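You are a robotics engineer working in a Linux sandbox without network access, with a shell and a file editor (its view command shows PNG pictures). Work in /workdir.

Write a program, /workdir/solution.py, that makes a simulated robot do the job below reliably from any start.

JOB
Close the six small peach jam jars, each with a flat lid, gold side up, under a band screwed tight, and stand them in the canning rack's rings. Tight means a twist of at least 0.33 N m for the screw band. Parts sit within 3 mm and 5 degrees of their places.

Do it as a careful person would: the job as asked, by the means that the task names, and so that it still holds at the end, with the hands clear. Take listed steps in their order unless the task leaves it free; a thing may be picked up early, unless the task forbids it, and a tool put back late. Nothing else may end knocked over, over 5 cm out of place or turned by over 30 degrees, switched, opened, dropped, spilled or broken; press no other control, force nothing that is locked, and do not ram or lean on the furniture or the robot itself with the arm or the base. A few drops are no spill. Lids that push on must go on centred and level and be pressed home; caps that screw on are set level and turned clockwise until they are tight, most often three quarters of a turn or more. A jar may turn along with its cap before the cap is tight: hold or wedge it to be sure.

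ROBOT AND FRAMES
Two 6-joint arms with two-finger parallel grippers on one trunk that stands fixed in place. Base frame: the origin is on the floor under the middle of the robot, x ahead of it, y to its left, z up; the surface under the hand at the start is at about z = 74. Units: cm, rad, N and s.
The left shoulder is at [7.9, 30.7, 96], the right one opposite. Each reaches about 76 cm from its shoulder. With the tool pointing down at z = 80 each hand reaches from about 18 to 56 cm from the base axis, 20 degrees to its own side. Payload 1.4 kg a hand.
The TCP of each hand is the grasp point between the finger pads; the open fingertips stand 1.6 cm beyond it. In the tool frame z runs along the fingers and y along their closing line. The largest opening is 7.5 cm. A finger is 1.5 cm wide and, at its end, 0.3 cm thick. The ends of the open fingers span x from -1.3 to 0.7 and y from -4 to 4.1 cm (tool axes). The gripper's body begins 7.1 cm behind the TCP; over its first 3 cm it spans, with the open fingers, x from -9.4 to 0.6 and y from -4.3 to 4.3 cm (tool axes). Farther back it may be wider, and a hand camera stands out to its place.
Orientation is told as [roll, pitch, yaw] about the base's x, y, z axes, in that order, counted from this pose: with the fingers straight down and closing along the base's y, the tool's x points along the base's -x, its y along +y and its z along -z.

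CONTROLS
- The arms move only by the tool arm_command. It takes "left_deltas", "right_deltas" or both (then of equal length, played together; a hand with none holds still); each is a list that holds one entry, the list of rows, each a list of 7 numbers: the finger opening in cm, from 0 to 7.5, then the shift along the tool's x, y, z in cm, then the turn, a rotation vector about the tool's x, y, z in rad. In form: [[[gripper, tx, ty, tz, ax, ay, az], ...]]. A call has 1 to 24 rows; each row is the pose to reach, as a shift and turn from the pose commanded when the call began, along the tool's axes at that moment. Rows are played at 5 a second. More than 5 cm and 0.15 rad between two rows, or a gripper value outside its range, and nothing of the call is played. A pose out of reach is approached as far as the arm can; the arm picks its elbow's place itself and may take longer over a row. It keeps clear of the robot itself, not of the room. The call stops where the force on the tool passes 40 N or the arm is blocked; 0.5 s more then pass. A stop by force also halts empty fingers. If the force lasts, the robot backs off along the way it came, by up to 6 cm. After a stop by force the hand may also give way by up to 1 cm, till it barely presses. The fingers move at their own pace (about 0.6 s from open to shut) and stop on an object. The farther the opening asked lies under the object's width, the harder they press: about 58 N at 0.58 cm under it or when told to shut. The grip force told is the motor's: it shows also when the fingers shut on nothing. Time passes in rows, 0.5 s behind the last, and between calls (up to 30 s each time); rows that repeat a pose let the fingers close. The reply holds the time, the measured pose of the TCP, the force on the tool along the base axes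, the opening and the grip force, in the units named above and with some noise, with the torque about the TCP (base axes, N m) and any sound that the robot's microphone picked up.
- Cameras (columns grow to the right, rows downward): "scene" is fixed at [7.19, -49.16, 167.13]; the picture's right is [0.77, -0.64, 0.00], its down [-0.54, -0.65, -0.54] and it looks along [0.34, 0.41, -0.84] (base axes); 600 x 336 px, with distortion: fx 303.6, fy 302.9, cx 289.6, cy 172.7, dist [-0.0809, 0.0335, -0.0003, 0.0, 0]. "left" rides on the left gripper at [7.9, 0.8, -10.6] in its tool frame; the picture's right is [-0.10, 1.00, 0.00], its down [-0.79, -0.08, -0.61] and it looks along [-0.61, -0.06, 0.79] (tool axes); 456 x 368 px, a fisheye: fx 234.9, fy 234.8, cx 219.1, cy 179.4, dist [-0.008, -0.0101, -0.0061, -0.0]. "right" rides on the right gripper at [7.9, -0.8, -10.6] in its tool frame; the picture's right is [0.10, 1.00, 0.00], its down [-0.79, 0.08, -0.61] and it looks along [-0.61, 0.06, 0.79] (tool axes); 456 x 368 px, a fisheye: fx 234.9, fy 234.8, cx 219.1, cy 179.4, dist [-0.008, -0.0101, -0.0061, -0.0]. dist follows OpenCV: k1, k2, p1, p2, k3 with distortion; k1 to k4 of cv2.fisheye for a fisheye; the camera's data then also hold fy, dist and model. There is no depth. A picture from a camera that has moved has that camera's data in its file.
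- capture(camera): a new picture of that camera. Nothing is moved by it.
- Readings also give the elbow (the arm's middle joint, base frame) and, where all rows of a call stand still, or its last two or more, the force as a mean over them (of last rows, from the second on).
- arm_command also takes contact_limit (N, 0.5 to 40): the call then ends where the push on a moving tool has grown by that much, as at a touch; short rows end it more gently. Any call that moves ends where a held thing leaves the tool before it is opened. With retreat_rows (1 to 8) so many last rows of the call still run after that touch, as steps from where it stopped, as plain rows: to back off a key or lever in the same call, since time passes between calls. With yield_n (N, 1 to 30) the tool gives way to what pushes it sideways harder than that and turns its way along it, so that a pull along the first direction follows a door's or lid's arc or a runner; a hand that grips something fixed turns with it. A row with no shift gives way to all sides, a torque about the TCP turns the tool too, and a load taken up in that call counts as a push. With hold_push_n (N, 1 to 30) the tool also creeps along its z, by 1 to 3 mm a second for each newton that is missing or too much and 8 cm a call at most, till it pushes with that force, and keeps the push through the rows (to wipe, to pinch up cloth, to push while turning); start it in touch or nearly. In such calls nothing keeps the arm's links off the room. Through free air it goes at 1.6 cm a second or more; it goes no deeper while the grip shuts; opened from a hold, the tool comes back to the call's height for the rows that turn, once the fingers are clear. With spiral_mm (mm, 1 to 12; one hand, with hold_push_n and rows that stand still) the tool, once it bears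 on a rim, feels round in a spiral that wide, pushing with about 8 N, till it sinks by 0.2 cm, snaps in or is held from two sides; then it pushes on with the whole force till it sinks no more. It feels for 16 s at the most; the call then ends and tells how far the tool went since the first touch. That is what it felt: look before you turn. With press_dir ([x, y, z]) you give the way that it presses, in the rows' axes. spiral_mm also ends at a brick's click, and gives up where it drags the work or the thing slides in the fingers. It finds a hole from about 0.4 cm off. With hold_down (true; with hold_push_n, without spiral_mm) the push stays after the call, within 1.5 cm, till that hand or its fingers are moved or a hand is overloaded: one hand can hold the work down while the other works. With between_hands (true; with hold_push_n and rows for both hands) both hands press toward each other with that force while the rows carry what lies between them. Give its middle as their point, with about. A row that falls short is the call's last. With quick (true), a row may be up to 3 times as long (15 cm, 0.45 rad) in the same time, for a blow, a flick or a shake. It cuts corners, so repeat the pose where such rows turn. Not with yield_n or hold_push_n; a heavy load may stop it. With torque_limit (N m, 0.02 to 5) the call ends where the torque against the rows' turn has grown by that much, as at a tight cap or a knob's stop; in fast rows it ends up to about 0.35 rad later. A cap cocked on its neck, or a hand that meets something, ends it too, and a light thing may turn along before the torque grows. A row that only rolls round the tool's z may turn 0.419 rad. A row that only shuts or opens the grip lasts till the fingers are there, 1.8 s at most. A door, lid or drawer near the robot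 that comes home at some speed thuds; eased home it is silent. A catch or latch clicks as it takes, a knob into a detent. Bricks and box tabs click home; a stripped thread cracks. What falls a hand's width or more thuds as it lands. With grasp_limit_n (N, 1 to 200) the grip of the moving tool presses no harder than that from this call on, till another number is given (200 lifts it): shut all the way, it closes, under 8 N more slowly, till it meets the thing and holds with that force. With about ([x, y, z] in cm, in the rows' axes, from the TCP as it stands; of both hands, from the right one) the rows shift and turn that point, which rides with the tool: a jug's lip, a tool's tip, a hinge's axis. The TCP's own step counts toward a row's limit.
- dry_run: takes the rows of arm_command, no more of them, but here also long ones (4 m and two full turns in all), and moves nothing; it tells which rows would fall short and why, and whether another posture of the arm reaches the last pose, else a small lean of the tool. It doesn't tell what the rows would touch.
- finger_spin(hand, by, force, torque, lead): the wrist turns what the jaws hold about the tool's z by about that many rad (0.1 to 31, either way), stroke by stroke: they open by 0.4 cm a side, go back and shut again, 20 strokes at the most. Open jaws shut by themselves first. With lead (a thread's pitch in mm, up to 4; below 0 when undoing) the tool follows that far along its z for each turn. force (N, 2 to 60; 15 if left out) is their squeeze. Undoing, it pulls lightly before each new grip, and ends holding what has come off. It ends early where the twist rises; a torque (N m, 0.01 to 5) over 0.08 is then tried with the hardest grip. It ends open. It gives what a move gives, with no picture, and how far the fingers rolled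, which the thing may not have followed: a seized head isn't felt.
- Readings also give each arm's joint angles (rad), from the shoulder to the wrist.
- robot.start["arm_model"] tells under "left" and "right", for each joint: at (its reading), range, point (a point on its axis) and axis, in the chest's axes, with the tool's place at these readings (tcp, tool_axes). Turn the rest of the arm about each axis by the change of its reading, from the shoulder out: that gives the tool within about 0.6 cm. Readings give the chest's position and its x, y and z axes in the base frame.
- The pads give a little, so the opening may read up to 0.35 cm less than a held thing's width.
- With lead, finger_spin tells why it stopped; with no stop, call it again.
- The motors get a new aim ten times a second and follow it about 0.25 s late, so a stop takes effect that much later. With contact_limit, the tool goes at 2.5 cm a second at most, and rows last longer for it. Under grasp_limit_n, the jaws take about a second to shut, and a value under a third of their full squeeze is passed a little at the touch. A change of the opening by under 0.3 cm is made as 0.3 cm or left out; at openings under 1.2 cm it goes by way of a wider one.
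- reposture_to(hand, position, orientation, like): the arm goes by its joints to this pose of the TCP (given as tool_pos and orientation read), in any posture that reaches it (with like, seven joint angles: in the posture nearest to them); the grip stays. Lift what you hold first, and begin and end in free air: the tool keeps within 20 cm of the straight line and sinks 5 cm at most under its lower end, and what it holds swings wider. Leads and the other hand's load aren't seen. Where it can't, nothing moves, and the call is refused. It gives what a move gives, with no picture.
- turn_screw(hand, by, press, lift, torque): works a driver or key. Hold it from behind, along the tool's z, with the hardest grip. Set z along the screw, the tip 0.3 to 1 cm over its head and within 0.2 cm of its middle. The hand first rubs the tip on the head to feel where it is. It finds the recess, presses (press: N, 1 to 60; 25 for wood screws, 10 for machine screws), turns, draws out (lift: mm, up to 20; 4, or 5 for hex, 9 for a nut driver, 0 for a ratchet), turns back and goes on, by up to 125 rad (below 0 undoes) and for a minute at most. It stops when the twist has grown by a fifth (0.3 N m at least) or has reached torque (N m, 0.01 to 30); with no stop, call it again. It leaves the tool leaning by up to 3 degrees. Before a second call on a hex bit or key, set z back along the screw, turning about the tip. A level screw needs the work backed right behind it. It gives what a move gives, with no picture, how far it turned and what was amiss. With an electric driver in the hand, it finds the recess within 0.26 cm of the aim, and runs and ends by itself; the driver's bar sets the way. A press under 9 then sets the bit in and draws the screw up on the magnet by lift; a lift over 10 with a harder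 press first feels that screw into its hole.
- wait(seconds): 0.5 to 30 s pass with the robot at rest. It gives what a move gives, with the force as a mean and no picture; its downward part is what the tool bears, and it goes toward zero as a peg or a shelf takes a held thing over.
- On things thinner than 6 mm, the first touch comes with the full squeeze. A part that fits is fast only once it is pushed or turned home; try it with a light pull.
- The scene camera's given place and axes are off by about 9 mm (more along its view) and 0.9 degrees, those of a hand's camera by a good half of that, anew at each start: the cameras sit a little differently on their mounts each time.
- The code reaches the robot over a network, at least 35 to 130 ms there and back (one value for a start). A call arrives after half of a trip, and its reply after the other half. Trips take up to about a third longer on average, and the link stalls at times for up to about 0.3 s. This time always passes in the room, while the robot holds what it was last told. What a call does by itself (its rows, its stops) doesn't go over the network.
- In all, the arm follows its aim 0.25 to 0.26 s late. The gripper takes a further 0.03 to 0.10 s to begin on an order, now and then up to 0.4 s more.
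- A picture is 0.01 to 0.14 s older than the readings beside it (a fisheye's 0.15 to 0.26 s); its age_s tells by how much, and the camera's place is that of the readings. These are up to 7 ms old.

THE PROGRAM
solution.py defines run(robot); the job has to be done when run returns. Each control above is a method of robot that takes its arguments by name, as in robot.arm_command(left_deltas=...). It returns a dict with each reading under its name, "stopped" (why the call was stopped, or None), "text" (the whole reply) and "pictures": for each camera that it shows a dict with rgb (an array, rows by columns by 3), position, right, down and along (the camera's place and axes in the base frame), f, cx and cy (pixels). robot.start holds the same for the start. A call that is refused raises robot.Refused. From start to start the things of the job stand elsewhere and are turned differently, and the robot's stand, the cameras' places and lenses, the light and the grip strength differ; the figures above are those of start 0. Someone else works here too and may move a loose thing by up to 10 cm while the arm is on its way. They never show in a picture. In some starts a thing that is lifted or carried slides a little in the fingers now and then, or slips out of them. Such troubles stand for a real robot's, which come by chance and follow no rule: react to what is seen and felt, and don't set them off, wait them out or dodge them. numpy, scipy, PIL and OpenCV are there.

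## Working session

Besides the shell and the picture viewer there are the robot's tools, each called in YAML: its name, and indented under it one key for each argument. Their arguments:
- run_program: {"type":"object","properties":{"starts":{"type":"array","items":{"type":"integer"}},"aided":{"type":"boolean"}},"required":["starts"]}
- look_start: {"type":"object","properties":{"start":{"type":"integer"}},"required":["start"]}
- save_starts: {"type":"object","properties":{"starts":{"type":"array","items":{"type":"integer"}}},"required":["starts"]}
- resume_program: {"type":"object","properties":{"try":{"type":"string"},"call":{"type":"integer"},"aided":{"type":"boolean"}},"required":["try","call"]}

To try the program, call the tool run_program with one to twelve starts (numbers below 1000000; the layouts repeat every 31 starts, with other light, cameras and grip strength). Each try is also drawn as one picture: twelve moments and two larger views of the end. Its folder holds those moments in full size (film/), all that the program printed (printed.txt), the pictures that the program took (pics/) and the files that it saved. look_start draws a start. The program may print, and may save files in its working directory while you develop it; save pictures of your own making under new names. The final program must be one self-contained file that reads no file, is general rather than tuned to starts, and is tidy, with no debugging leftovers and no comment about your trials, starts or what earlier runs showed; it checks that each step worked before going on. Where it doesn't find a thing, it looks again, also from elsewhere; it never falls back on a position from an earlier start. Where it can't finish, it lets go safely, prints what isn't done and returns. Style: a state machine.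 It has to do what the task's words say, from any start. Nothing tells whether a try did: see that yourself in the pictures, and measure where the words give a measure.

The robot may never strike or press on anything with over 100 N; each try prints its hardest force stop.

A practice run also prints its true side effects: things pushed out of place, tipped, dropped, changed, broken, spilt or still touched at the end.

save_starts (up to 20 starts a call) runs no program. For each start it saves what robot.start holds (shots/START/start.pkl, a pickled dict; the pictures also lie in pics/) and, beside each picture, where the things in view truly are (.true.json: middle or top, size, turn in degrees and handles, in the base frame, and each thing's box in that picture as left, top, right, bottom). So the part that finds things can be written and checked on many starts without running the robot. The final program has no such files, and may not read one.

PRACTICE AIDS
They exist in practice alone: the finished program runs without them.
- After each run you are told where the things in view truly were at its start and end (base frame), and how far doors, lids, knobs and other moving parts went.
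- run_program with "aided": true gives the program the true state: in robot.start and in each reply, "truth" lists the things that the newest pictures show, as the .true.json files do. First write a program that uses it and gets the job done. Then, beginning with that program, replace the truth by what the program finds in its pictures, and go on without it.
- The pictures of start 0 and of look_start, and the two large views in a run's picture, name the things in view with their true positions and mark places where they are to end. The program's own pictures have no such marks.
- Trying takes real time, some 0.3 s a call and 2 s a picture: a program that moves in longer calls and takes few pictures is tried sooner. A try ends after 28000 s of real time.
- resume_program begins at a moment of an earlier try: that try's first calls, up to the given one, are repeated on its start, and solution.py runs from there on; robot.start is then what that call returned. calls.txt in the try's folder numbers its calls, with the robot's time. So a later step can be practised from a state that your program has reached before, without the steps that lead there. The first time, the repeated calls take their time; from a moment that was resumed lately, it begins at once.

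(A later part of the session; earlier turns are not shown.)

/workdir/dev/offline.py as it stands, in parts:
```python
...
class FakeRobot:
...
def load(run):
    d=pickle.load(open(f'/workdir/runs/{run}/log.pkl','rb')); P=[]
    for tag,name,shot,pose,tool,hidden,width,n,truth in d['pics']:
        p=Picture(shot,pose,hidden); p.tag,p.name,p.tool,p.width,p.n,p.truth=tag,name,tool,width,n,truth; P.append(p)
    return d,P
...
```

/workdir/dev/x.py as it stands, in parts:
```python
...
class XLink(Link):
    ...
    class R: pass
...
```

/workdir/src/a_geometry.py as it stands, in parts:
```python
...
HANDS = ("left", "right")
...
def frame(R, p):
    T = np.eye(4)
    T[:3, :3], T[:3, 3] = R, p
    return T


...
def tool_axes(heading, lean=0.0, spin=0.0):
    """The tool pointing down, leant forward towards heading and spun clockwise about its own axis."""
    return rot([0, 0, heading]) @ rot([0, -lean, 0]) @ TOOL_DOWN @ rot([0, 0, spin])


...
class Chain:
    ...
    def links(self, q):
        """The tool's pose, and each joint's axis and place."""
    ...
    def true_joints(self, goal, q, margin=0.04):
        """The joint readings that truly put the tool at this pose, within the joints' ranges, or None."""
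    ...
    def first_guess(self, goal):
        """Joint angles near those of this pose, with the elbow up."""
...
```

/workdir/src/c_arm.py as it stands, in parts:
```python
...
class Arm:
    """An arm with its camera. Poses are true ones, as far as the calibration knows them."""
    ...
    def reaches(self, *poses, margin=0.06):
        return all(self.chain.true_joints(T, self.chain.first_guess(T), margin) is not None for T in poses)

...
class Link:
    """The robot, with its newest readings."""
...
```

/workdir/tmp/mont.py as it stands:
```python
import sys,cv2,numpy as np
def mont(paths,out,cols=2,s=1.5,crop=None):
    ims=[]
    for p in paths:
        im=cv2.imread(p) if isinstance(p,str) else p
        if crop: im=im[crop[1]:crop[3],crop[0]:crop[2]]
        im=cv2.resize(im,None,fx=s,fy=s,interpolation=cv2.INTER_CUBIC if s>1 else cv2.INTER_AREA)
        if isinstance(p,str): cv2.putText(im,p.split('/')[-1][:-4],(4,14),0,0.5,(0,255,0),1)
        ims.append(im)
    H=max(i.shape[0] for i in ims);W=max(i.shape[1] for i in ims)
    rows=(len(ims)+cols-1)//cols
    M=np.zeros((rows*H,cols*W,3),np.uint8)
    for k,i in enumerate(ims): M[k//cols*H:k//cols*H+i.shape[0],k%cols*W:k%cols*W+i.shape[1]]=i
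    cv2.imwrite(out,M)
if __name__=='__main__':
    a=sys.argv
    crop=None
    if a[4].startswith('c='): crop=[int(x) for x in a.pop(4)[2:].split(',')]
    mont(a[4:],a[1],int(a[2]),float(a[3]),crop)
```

```bash
cd /workdir; cat > tmp/t22.py <<'E'
exec(open('dev/offline.py').read())
c=pickle.load(open('cache/9.pkl','rb')); link=Link(FakeRobot(c['start'])); L,R=[Arm(link,h) for h in HANDS]
def marg(a,T,q0=None):
    q=a.chain.true_joints(T,a.chain.first_guess(T) if q0 is None else q0,0)
    return None if q is None else q
print('S: stroke range (spin min,max) by r, TCP z')
for z in (84,90,93,96,99):
    o=[]
    for r in (18,22,26,30,34,38,42):
        p=np.array([6+r,-30,z]); ok=[s for s in np.arange(-2.4,2.41,.1) if R.reaches(frame(tool_axes(0,0,s),p),margin=0.15)]
        o.append(f'{r}:{min(ok):.1f}..{max(ok):.1f}({len(ok)})' if ok else f'{r}:-')
    print(z,*o)
print('H radial, camera under: r range')
for lean in (70,80,90):
    for z in (80,83,86,89):
        ok=[r for r in range(20,80) if L.reaches(frame(tool_axes(0,np.radians(lean)),[6+r,30,z]),margin=0.15)]
        print(lean,z,(min(ok),max(ok)) if ok else None,end='; ')
    print()
for r in (40,45,50,55):
    T=frame(tool_axes(0,np.pi/2),[6+r,30,86]); q=marg(L,T); print(r,q,None if q is None else L.chain.links(q)[2][2:5].round(0).tolist())
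print(L.chain.limits.T)
E
python tmp/t22.py
```

```text
S: stroke range (spin min,max) by r, TCP z
84 18:-2.1..2.1(43) 22:-2.0..2.0(41) 26:-2.0..2.0(41) 30:-2.0..2.0(41) 34:-2.0..2.0(41) 38:-2.0..2.0(41) 42:-2.0..2.0(41)
90 18:-2.1..2.1(43) 22:-2.0..2.0(41) 26:-2.0..2.0(41) 30:-2.0..2.0(41) 34:-2.0..2.0(41) 38:-2.0..2.0(41) 42:-2.0..2.0(41)
93 18:-2.1..2.1(43) 22:-2.0..2.0(41) 26:-2.0..2.0(41) 30:-2.0..2.0(41) 34:-2.0..2.0(41) 38:-2.0..2.0(41) 42:-2.0..2.0(22)
96 18:-2.1..2.1(43) 22:-2.0..2.0(41) 26:-2.0..2.0(41) 30:-2.0..2.0(41) 34:-2.0..2.0(41) 38:-2.0..2.0(22) 42:-2.0..2.0(2)
99 18:-0.9..0.9(19) 22:-1.9..1.9(39) 26:-2.0..2.0(41) 30:-2.0..2.0(28) 34:-2.0..2.0(6) 38:- 42:-
H radial, camera under: r range
70 80 (41, 74); 70 83 (36, 74); 70 86 (36, 74); 70 89 (35, 74); 
80 80 (52, 76); 80 83 (49, 76); 80 86 (45, 76); 80 89 (38, 76); 
90 80 (61, 76); 90 83 (59, 76); 90 86 (57, 77); 90 89 (54, 77); 
40 None None
45 None None
50 None None
55 [-0.    0.83  2.17 -1.43  1.57 -0.  ] [[27.0, 30.0, 114.0], [37.0, 30.0, 91.0], [44.0, 30.0, 95.0]]
[[-2.58 -1.54  0.03 -1.54  0.03 -2.06]
 [ 3.02  2.06  3.05  1.54  3.11  2.06]]
```

```bash
cd /workdir
python tmp/mont.py tmp/a.png 5 1.0 c=170,10,470,250 $(for s in $(seq 0 19); do echo shots/$s/pics/000_scene.png; done)
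```

```text
(no output)
```

View /workdir/tmp/a.png

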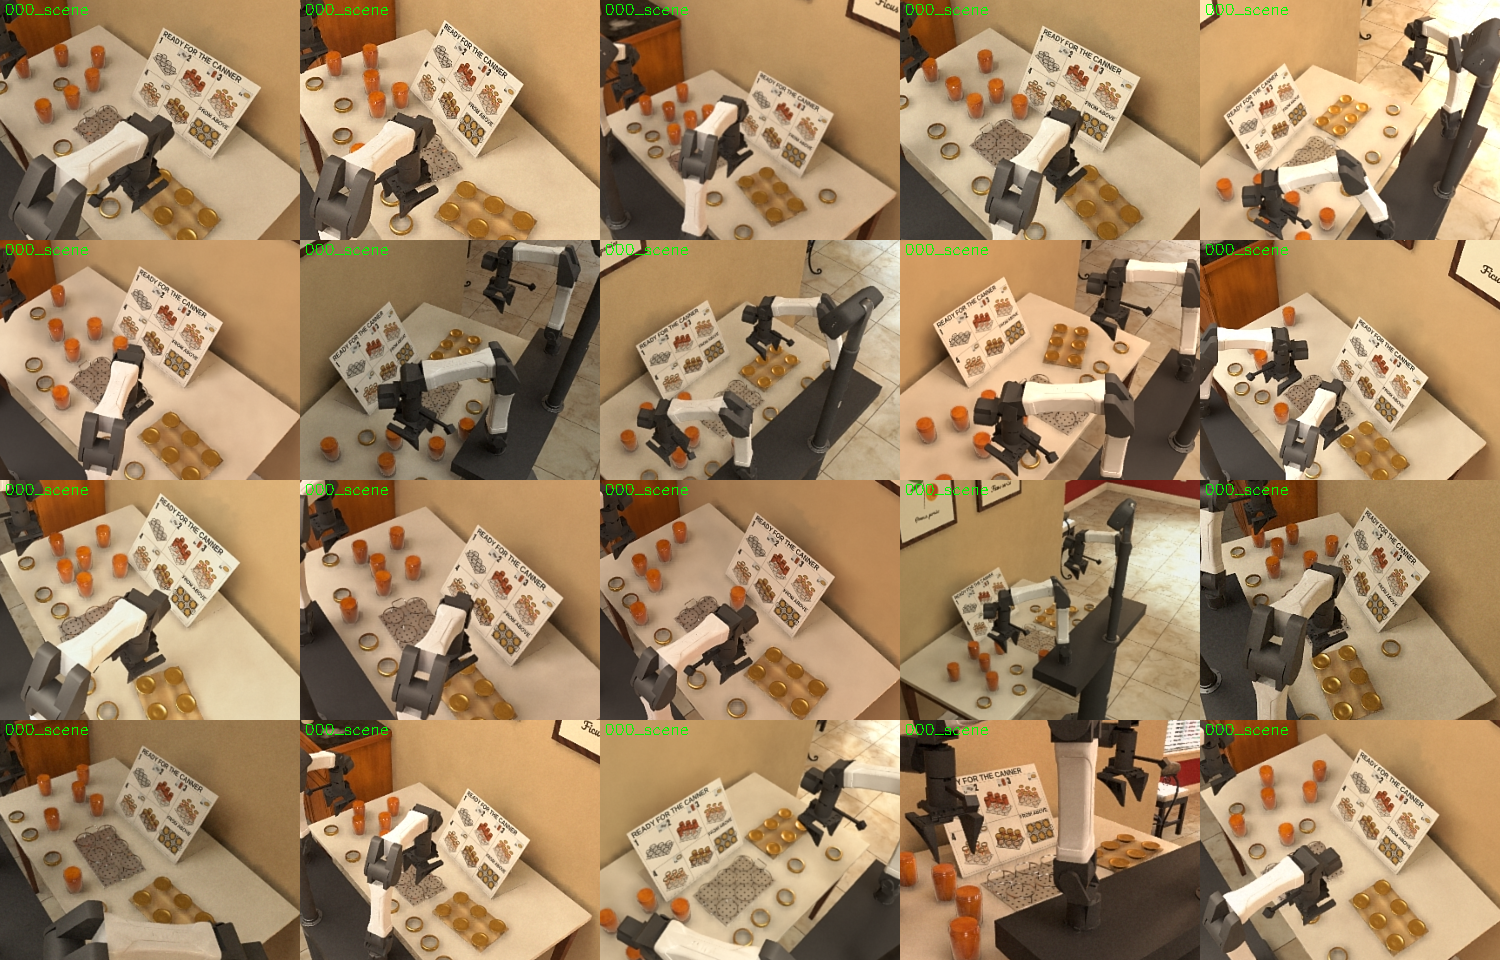

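```bash
cd /workdir; ls; ls src dev tmp runs; wc -l src/*.py dev/*.py
```

```text
__pycache__
build.sh
cache
dev
pics
runs
shots
solution.py
src
start0
tmp
dev:
e_band.py
e_cal.py
e_close.py
e_fric.py
e_lid.py
e_screw.py
geo.py
holes.py
offline.py
tips.py
x.py
xarm.py

runs:
002_start1
003_start0
004_start0
004_start10
004_start16
004_start7
005_start0
005_start10
006_start12
006_start15
006_start9
007_start15
007_start9
008_start9
009_start9
010_start9
011_start9

src:
a_geometry.py
b_vision.py
c_arm.py
d_survey.py

tmp:
a.png
all.pkl
b.png
c.png
cal.pkl
cal2.pkl
lay.py
mont.py
pool.pkl
t1.py
t10.py
t11.py
t12.py
t13.py
t14.py
t15.py
t16.py
t17.py
t18.py
t19.py
t2.py
t20.py
t21.py
t22.py
t3.py
t4.py
t5.py
t6.py
t7.py
t8.py
t9.py
up.py
  162 src/a_geometry.py
  240 src/b_vision.py
  236 src/c_arm.py
   71 src/d_survey.py
   20 dev/e_band.py
   24 dev/e_cal.py
   17 dev/e_close.py
   18 dev/e_fric.py
   22 dev/e_lid.py
   19 dev/e_screw.py
   71 dev/geo.py
   45 dev/holes.py
   28 dev/offline.py
   10 dev/tips.py
   56 dev/x.py
   42 dev/xarm.py
 1081 total
```

```bash
cd /workdir; cat src/a_geometry.py src/b_vision.py
```

```text
import cv2
import numpy as np
from scipy.optimize import least_squares
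from scipy.spatial import cKDTree
from scipy.spatial.transform import Rotation

# ---------------------------------------------------------------- geometry (cm, rad)

HANDS = ("left", "right")
TOOL_DOWN = np.diag([-1.0, 1.0, -1.0])


def rot(vector):
    return cv2.Rodrigues(np.asarray(vector, float))[0]


def rotvec(R):
    return Rotation.from_matrix(R).as_rotvec()


def frame(R, p):
    T = np.eye(4)
    T[:3, :3], T[:3, 3] = R, p
    return T


def inverse(T):
    return frame(T[:3, :3].T, -T[:3, :3].T @ T[:3, 3])


def apply(T, points):
    return np.asarray(points, float) @ T[:3, :3].T + T[:3, 3]


def shifted(T, shift):
    return frame(T[:3, :3], T[:3, 3] + shift)


def raised(T, height):
    return shifted(T, [0.0, 0.0, height])


def turned(T, angle, centre):
    """T turned about the vertical through centre."""
    R = rot([0, 0, angle])
    return frame(R @ T[:3, :3], centre + R @ (T[:3, 3] - centre))


def tool_axes(heading, lean=0.0, spin=0.0):
    """The tool pointing down, leant forward towards heading and spun clockwise about its own axis."""
    return rot([0, 0, heading]) @ rot([0, -lean, 0]) @ TOOL_DOWN @ rot([0, 0, spin])


def between(A, B, share):
    turn = rotvec(B[:3, :3] @ A[:3, :3].T)
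    return frame(rot(turn * share) @ A[:3, :3], A[:3, 3] + (B[:3, 3] - A[:3, 3]) * share)


def gap(a, b):
    """The distance of two places seen from above."""
    return float(np.hypot(a[0] - b[0], a[1] - b[1]))


def circle(radius, z, count=72):
    a = np.arange(count) * 2 * np.pi / count
    return np.c_[radius * np.cos(a), radius * np.sin(a), np.full(count, z)]


# ---------------------------------------------------------------- kinematics

JOINTS = [0, 1, 3, 4, 5, 6]
SAG = np.radians([0.0, 0.035, 0.03, 0.3, 0.0, 0.0])     # give of the links, per N m
STIFFNESS = np.array([80.0, 80.0, 80.0, 10.0, 10.0, 10.0])   # of the motors, N m per rad
PINCH = np.array([-0.3, 0.0, 1.2])                      # between the fingertips, in the tool's frame
WEIGHTS = (12.0, 10.0, 4.0, 4.0, 7.0)                   # N, from the upper arm to the hand


class Chain:
    """One arm's kinematics, both as the motors read it and as it truly stands."""

    def __init__(self, model, chest):
        self.zero = np.array(model["at"])[JOINTS]
        self.limits = np.array(model["range"])[JOINTS]
        self.points = apply(chest, np.array(model["point"])[JOINTS])
        axes = np.array(model["axis"])[JOINTS] @ chest[:3, :3].T
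        self.axes = axes / np.linalg.norm(axes, axis=1)[:, None]
        U, _, V = np.linalg.svd(np.array(model["tool_axes"]).T)
        self.tool = chest @ frame(U @ V, model["tcp"])
        self.cross = np.array([np.cross(np.eye(3), a) for a in self.axes])
        self.offsets = np.zeros(6)
        self.base = np.eye(4)

    def links(self, q):
        """The tool's pose, and each joint's axis and place."""
        R, p = np.eye(3), np.zeros(3)
        axes, points = np.empty((6, 3)), np.empty((6, 3))
        for i, (K, angle) in enumerate(zip(self.cross, q - self.zero)):
            axes[i], points[i] = R @ self.axes[i], R @ self.points[i] + p
            R = R @ (np.eye(3) + np.sin(angle) * K + (1 - np.cos(angle)) * K @ K)
            p = points[i] - R @ self.points[i]
        return frame(R, p) @ self.tool, axes, points

    def read_pose(self, q):
        return self.links(q)[0]

    def sag(self, q):
        T, axes, P = self.links(q)
        masses = np.array([(P[1] + P[2]) / 2, (P[2] + P[3]) / 2, P[3], P[4], apply(T, [-4, 0, -10])])
        torque = np.zeros(6)
        for j in range(1, 4):
            lever = np.array(WEIGHTS[j - 1:]) @ (masses[j - 1:] - P[j]) / 100
            torque[j] = axes[j, 1] * lever[0] - axes[j, 0] * lever[1]
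        return SAG * torque

    def lead(self, q, push, twist):
        """How far beyond q the joints must be aimed for the fingertips to press down and twist clockwise."""
        T, axes, points = self.links(q)
        return -(push * np.cross(axes, apply(T, PINCH) - points)[:, 2] / 100 + twist * axes[:, 2]) / STIFFNESS

    def true_pose(self, q):
        return self.base @ self.read_pose(q + self.offsets + self.sag(q))

    def read_joints(self, goal, q, steps=30):
        """The joint readings that give this read pose, or None."""
        q = np.array(q, float)
        scale = np.array([1, 1, 1, 15, 15, 15.0])
        for _ in range(steps):
            T, axes, points = self.links(q)
            error = scale * np.r_[goal[:3, 3] - T[:3, 3], cv2.Rodrigues(goal[:3, :3] @ T[:3, :3].T)[0].ravel()]
            if np.abs(error).max() < 0.003:
                return q
            J = scale[:, None] * np.vstack([np.cross(axes, T[:3, 3] - points).T, axes.T])
            step = np.linalg.solve(J.T @ J + 0.02 * np.eye(6), J.T @ error)
            q = np.clip(q + step * min(1.0, 0.5 / np.abs(step).max()), self.limits[:, 0] - 0.2, self.limits[:, 1] + 0.2)
        return None

    def true_joints(self, goal, q, margin=0.04):
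        """The joint readings that truly put the tool at this pose, within the joints' ranges, or None."""
        q = self.read_joints(inverse(self.base) @ goal, q + self.offsets)
        if q is None:
            return None
        q = q - self.offsets
        q = q - self.sag(q)
        inside = np.all(q > self.limits[:, 0] + margin) and np.all(q < self.limits[:, 1] - margin)
        return q if inside and q[2] > 0.2 else None

    def heading_to(self, place):
        return float(np.arctan2(place[1] - self.points[0, 1], place[0] - self.points[0, 0]))

    def distance_to(self, place):
        return gap(place, self.points[0])

    def first_guess(self, goal):
        """Joint angles near those of this pose, with the elbow up."""
        up = np.sign(self.axes[0, 2])
        heading = self.heading_to(goal[:3, 3])
        local = rot([0, 0, -heading]) @ goal[:3, :3]
        lean = np.arctan2(local[0, 2], -local[2, 2])
        spin = rotvec(tool_axes(0, lean).T @ local)[2]
        return np.array([up * heading, 0.45, 1.65, 1.05 - lean, 1.57, up * spin])


# ---------------------------------------------------------------- the things' shapes

TABLE = 74.0
PLATE = TABLE + 0.72                # the rack's floor
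HOLE_PITCH, HOLE_COUNT = 2.0, np.array([14, 9])


class Shape:
    """A round thing as circles (radius, height over its foot): those of its outline and of its bore."""

    def __init__(self, outline, bore=(), far_side=False):
        self.outline = [circle(*c) for c in outline]
        self.bore = [circle(*c) for c in bore]
        self.far_side = far_side        # only the side away from the camera has a true edge


JAR_HEIGHT, JAM_LEVEL, BAND_HEIGHT = 9.8, 9.15, 1.55
JAR = Shape([(2.86, JAM_LEVEL)], far_side=True)     # the glass hardly shows; the jam's top does
LID = Shape([(3.34, 0.22), (3.32, 0.38)])
BAND = Shape([(3.59, 0.1), (3.59, 1.25), (3.5, BAND_HEIGHT)], [(2.8, BAND_HEIGHT), (3.55, 0.0)])


# ---------------------------------------------------------------- pictures

class Picture:
    """A hand camera's picture, with the camera's true pose in the base frame."""

    def __init__(self, shot, pose=None, hidden=None):
        self.rgb = shot["rgb"]
        self.focal = np.array([shot["f"], shot["fy"]])
        self.centre = np.array([shot["cx"], shot["cy"]])
        self.dist = np.array(shot["dist"])
        U, _, V = np.linalg.svd(np.array([shot["right"], shot["down"], shot["along"]], float).T)
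        self.read_pose = frame(U @ V, shot["position"])
        self.pose = self.read_pose if pose is None else pose
        rows, columns = np.indices(self.rgb.shape[:2])
        self.clear = np.hypot(columns - self.centre[0], rows - self.centre[1]) < 232
        if hidden is not None:
            self.clear &= ~hidden
        self.balance()

    def balance(self):
        """Colours relative to the table's, with their brightness, strength and redness."""
        image = cv2.GaussianBlur(self.rgb.astype(np.float32), (0, 0), 0.5) + 4
        pixels = image[self.clear][::7]
        pixels = pixels[pixels.sum(1) > np.percentile(pixels.sum(1), 45)]
        tint = pixels[:, 2] / pixels[:, 0]
        white = np.median(pixels[tint >= np.percentile(tint, 45)], axis=0)
        self.balanced = (image / white).astype(np.float32)
        red, green, blue = np.moveaxis(self.balanced, 2, 0)
        self.bright = (red + green + blue) / 3
        self.colour = (red - blue) / (red + blue + 0.05)
        self.redness = (red - green) / (np.maximum(red - blue, 0) + 0.08)

    def bend(self, angle):
        return np.polyval([*self.dist[::-1], 1.0], angle * angle)

    def image_of(self, local):
        radius = np.hypot(local[..., 0], local[..., 1]) + 1e-9
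        angle = np.minimum(np.arctan2(radius, local[..., 2]), 1.4)
        return local[..., :2] * (angle * self.bend(angle) / radius)[..., None] * self.focal + self.centre

    def project(self, points):
        return self.image_of(apply(inverse(self.pose), points))

    def on_plane(self, pixels, z):
        """Where the pixels' rays meet the level z; NaN for rays that look too flat."""
        flat = (np.asarray(pixels, float) - self.centre) / self.focal
        radius = np.linalg.norm(flat, axis=-1, keepdims=True) + 1e-9
        angle = radius
        for _ in range(8):
            angle = radius / self.bend(angle)
        rays = np.concatenate([flat / radius * np.sin(angle), np.cos(angle)], axis=-1) @ self.pose[:3, :3].T
        drop = np.where(rays[..., 2:] < -0.25, rays[..., 2:], np.nan)
        return self.pose[:3, 3] + rays * (z - self.pose[2, 3]) / drop

    def sample(self, image, pixels, border=0.0):
        grid = np.asarray(pixels, np.float32)
        grid = grid.reshape(len(grid), -1, 2)
        values = cv2.remap(image.astype(np.float32), grid, None, cv2.INTER_LINEAR, borderValue=border)
        return values.reshape(np.shape(pixels)[:-1] + image.shape[2:])

    def sees(self, pixels):
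        return self.sample(self.clear, pixels) > 0.99


def contour(picture, shape, pose):
    """The points of a thing that make its contour, with the directions that lead off it in the picture."""
    points, normals = [], []
    for circles, side in ((shape.outline, 1), (shape.bore, -1)):
        if not circles:
            continue
        drawn = [picture.project(apply(pose, c)) for c in circles]
        hull = cv2.convexHull(np.vstack(drawn).astype(np.float32))
        for own, pixels in zip(circles, drawn):
            along = np.roll(pixels, -1, axis=0) - np.roll(pixels, 1, axis=0)
            normal = along[:, ::-1] * [1, -1] / (np.linalg.norm(along, axis=1)[:, None] + 1e-9)
            normal *= side * np.sign(np.sum(normal * (pixels - pixels.mean(0))))
            if side > 0:
                keep = [cv2.pointPolygonTest(hull, tuple(p), True) < 0.05 for p in pixels.tolist()]
            else:
                others = [d.astype(np.float32) for d in drawn if d is not pixels]
                keep = [all(cv2.pointPolygonTest(d, tuple(p), False) > 0 for d in others) for p in pixels.tolist()]
            if shape.far_side:
                away = -apply(inverse(pose), picture.pose[:3, 3])[:2]
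                keep = keep & (own[:, :2] @ away > -0.2 * np.linalg.norm(away) * np.hypot(*own[0, :2]))
            points.append(own[keep])
            normals.append(normal[keep])
    return np.vstack(points), np.vstack(normals)


def find_edges(picture, pixels, normals, reach):
    """Along each normal: how far off the thing's edge is, whether it is distinct, and whether it is in view.

    From afar the edge is where the thing's colour ends; close up it is the last step before an even
    background, which a highlight on the rim does not mislead."""
    steps = np.arange(-reach - 2, reach + 5.51, 0.5)
    count = len(steps) - 15
    offsets = steps[4:4 + count]
    lines = pixels[:, None] + steps[:, None] * normals[:, None]
    seen = picture.sees(lines)
    usable = seen[:, :count] & seen[:, 8:8 + count]
    rgb = picture.sample(picture.balanced, lines)
    change = (rgb[:, 5:-3] - rgb[:, 3:-5]) + 0.5 * (rgb[:, 6:-2] - rgb[:, 2:-6])
    if reach > 3:
        colour = picture.sample(picture.colour, lines)
        inside, outside = colour[:, :count], colour[:, 8:8 + count]
        step = change[:, :count, 2]
        usable &= (inside > 0.08) & (inside > outside + 0.02) & (step > 0.1 * (rgb[:, 4:4 + count, 2] + 0.25))
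        merit = step
    else:
        size = np.linalg.norm(change, axis=-1)
        step = size[:, :count]
        merit = step / (np.max([size[:, k:k + count] for k in (4, 5, 6, 7)], axis=0) + 0.06)
        usable &= (step > 0.07) & (merit > 0.7)
    usable[:, 1:-1] &= (step[:, 1:-1] >= step[:, :-2]) & (step[:, 1:-1] >= step[:, 2:])
    best = 1 + np.argmax((np.where(usable, merit, 0) * np.exp(-0.5 * (offsets / (1.2 * reach)) ** 2))[:, 1:-1], axis=1)
    index = np.arange(len(pixels))
    before, peak, after = (step[index, best + k] for k in (-1, 0, 1))
    fine = np.clip(0.5 * (after - before) / np.maximum(2 * peak - before - after, 1e-6), -1, 1)
    return offsets[best] + 0.5 * fine, usable[index, best], seen[:, 4 + count // 2]


class Fit:
    """A thing's pose from its contour, with the shares of the contour that are in view and that agree."""

    def __init__(self, pose, seen, support, spread):
        self.pose, self.seen, self.support, self.spread = pose, seen, support, spread
        self.place = pose[:3, 3]
        self.tilt = float(np.arccos(np.clip(pose[2, 2], -1, 1)))


def fit_shape(picture, shape, start, reach=6.0, height=0.1, tilt=1e-4):
    """Fit a shape's contour to the picture; height and tilt tell how far these may be from the start's."""
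    state = np.zeros(5)

    def placed(x):
        return frame(rot([x[3], x[4], 0]) @ start[:3, :3], start[:3, 3] + x[:3])

    for span, freedom in ((reach, 0.05), (max(reach / 2, 3.0), 0.1), (3.0, 0.3), (3.0, 1.0), (2.0, 1.0)):
        prior = 1 / np.array([5.0, 5.0, height * freedom, tilt * freedom, tilt * freedom])
        points, normals = contour(picture, shape, placed(state))
        pixels = picture.project(apply(placed(state), points))
        offsets, distinct, seen = find_edges(picture, pixels, normals, span)
        if distinct.sum() < 10:
            return Fit(placed(state), seen.mean(), 0.0, 9.0)
        J = np.stack([np.sum((picture.project(apply(placed(state + d), points)) - pixels) * normals, axis=1) / 1e-3
                      for d in 1e-3 * np.eye(5)], axis=1)
        step = np.zeros(5)
        for width in (span, span / 2, span / 4, 0.5, 0.5):
            weight = distinct / (1 + ((offsets - J @ step) / max(width, 0.5)) ** 2) ** 2
            normal = J.T @ (J * weight[:, None]) + np.diag(prior ** 2)
            step = np.linalg.solve(normal, J.T @ (weight * offsets) - prior ** 2 * state)
        state += step
    agree = distinct & (np.abs(offsets - J @ step) < 0.8)
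    spread = float(np.sqrt(np.linalg.eigvalsh(np.linalg.inv(normal)[:2, :2]).max()))
    return Fit(placed(state), seen.mean(), agree.sum() / max(seen.sum(), 1), spread)


def find_holes(picture):
    """The rack's holes in view: their pixels, their whole-numbered places in the grid, and the grid's turn."""
    grey = cv2.GaussianBlur(picture.bright, (0, 0), 0.35)
    ground = cv2.morphologyEx(grey, cv2.MORPH_CLOSE, cv2.getStructuringElement(cv2.MORPH_ELLIPSE, (15, 15)))
    depth = (ground - grey) / (ground + 0.03)
    spots = []
    count, labels, boxes, _ = cv2.connectedComponentsWithStats(((depth > 0.27) & (ground > 0.35) & picture.clear).astype(np.uint8))
    for i in range(1, count):
        x, y, w, h, area = boxes[i]
        if 3 <= area <= 170 and area >= 0.5 * w * h and max(w, h) <= min(17, 3 * min(w, h)) and min(x, y) >= 2:
            window = np.s_[y - 2:y + h + 2, x - 2:x + w + 2]
            own = cv2.dilate((labels[window] == i).astype(np.uint8), np.ones((3, 3), np.uint8))
            m = cv2.moments(np.clip(depth[window] - 0.14, 0, 0.3) * own)
            spots.append((x - 2 + m["m10"] / m["m00"], y - 2 + m["m01"] / m["m00"]))
    pixels = np.array(spots).reshape(-1, 2)
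    places = picture.on_plane(pixels, PLATE)[:, :2]
    pixels, places = pixels[np.isfinite(places[:, 0])], places[np.isfinite(places[:, 0])]
    if len(places) < 20:
        return None
    distances, nearest = cKDTree(places).query(places, 5)
    arms = places[nearest[:, 1:]] - places[:, None]
    phase = np.exp(4j * np.arctan2(arms[..., 1], arms[..., 0])).mean(axis=1)
    squareness = np.abs(phase) - np.abs(distances[:, 1:] / HOLE_PITCH - 1).max(axis=1)
    best = None
    for seed in np.argsort(-squareness)[:6]:
        if squareness[seed] < 0.55:
            break
        turn = np.angle(phase[seed]) / 4
        grid = (places - places[seed]) @ rot([0, 0, turn])[:2, :2] / distances[seed, 1:].mean()
        taken = np.zeros(len(places), bool)
        for radius in (1.5, 2.3, 3.2, 4.5, 6.5, 9, 17, 17):
            whole = np.round(grid)
            taken = (np.abs(grid - whole).max(axis=1) < (0.25 if radius < 3 else 0.14)) & (np.hypot(*whole.T) < radius)
            if taken.sum() < 4:
                break
            H = cv2.findHomography(places[taken], whole[taken])[0] if taken.sum() >= 12 else None
            if H is None:
                flat = np.c_[places, np.ones(len(places))]
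                grid = flat @ np.linalg.lstsq(flat[taken], whole[taken], rcond=None)[0]
            else:
                grid = cv2.perspectiveTransform(places[None], H)[0]
        neighbours = cKDTree(whole[taken]).query_ball_point(whole, 1.5, return_length=True)
        taken &= neighbours >= 3
        if taken.sum() >= 20 and (best is None or taken.sum() > len(best[0])):
            best = pixels[taken], whole[taken].astype(int), turn
    return best


def find_fingertips(grey, guesses):
    """The pixels of the dark fingertips near the guessed ones."""
    tips = []
    for u, v in np.round(guesses).astype(int):
        window = cv2.resize(grey[v - 32:v + 40, u - 36:u + 36], None, fx=4, fy=4, interpolation=cv2.INTER_CUBIC)
        level = (np.percentile(window[-60:], 8) + np.percentile(window, 70)) / 2
        _, labels, boxes, _ = cv2.connectedComponentsWithStats((window < level).astype(np.uint8))
        rows, columns = np.nonzero(labels == 1 + np.argmax(boxes[1:, 4]))
        end = rows < rows.min() + 16
        tips.append([u - 36.375 + columns[end].mean() / 4, v - 32.375 + rows[end].mean() / 4])
    return np.array(tips)
```

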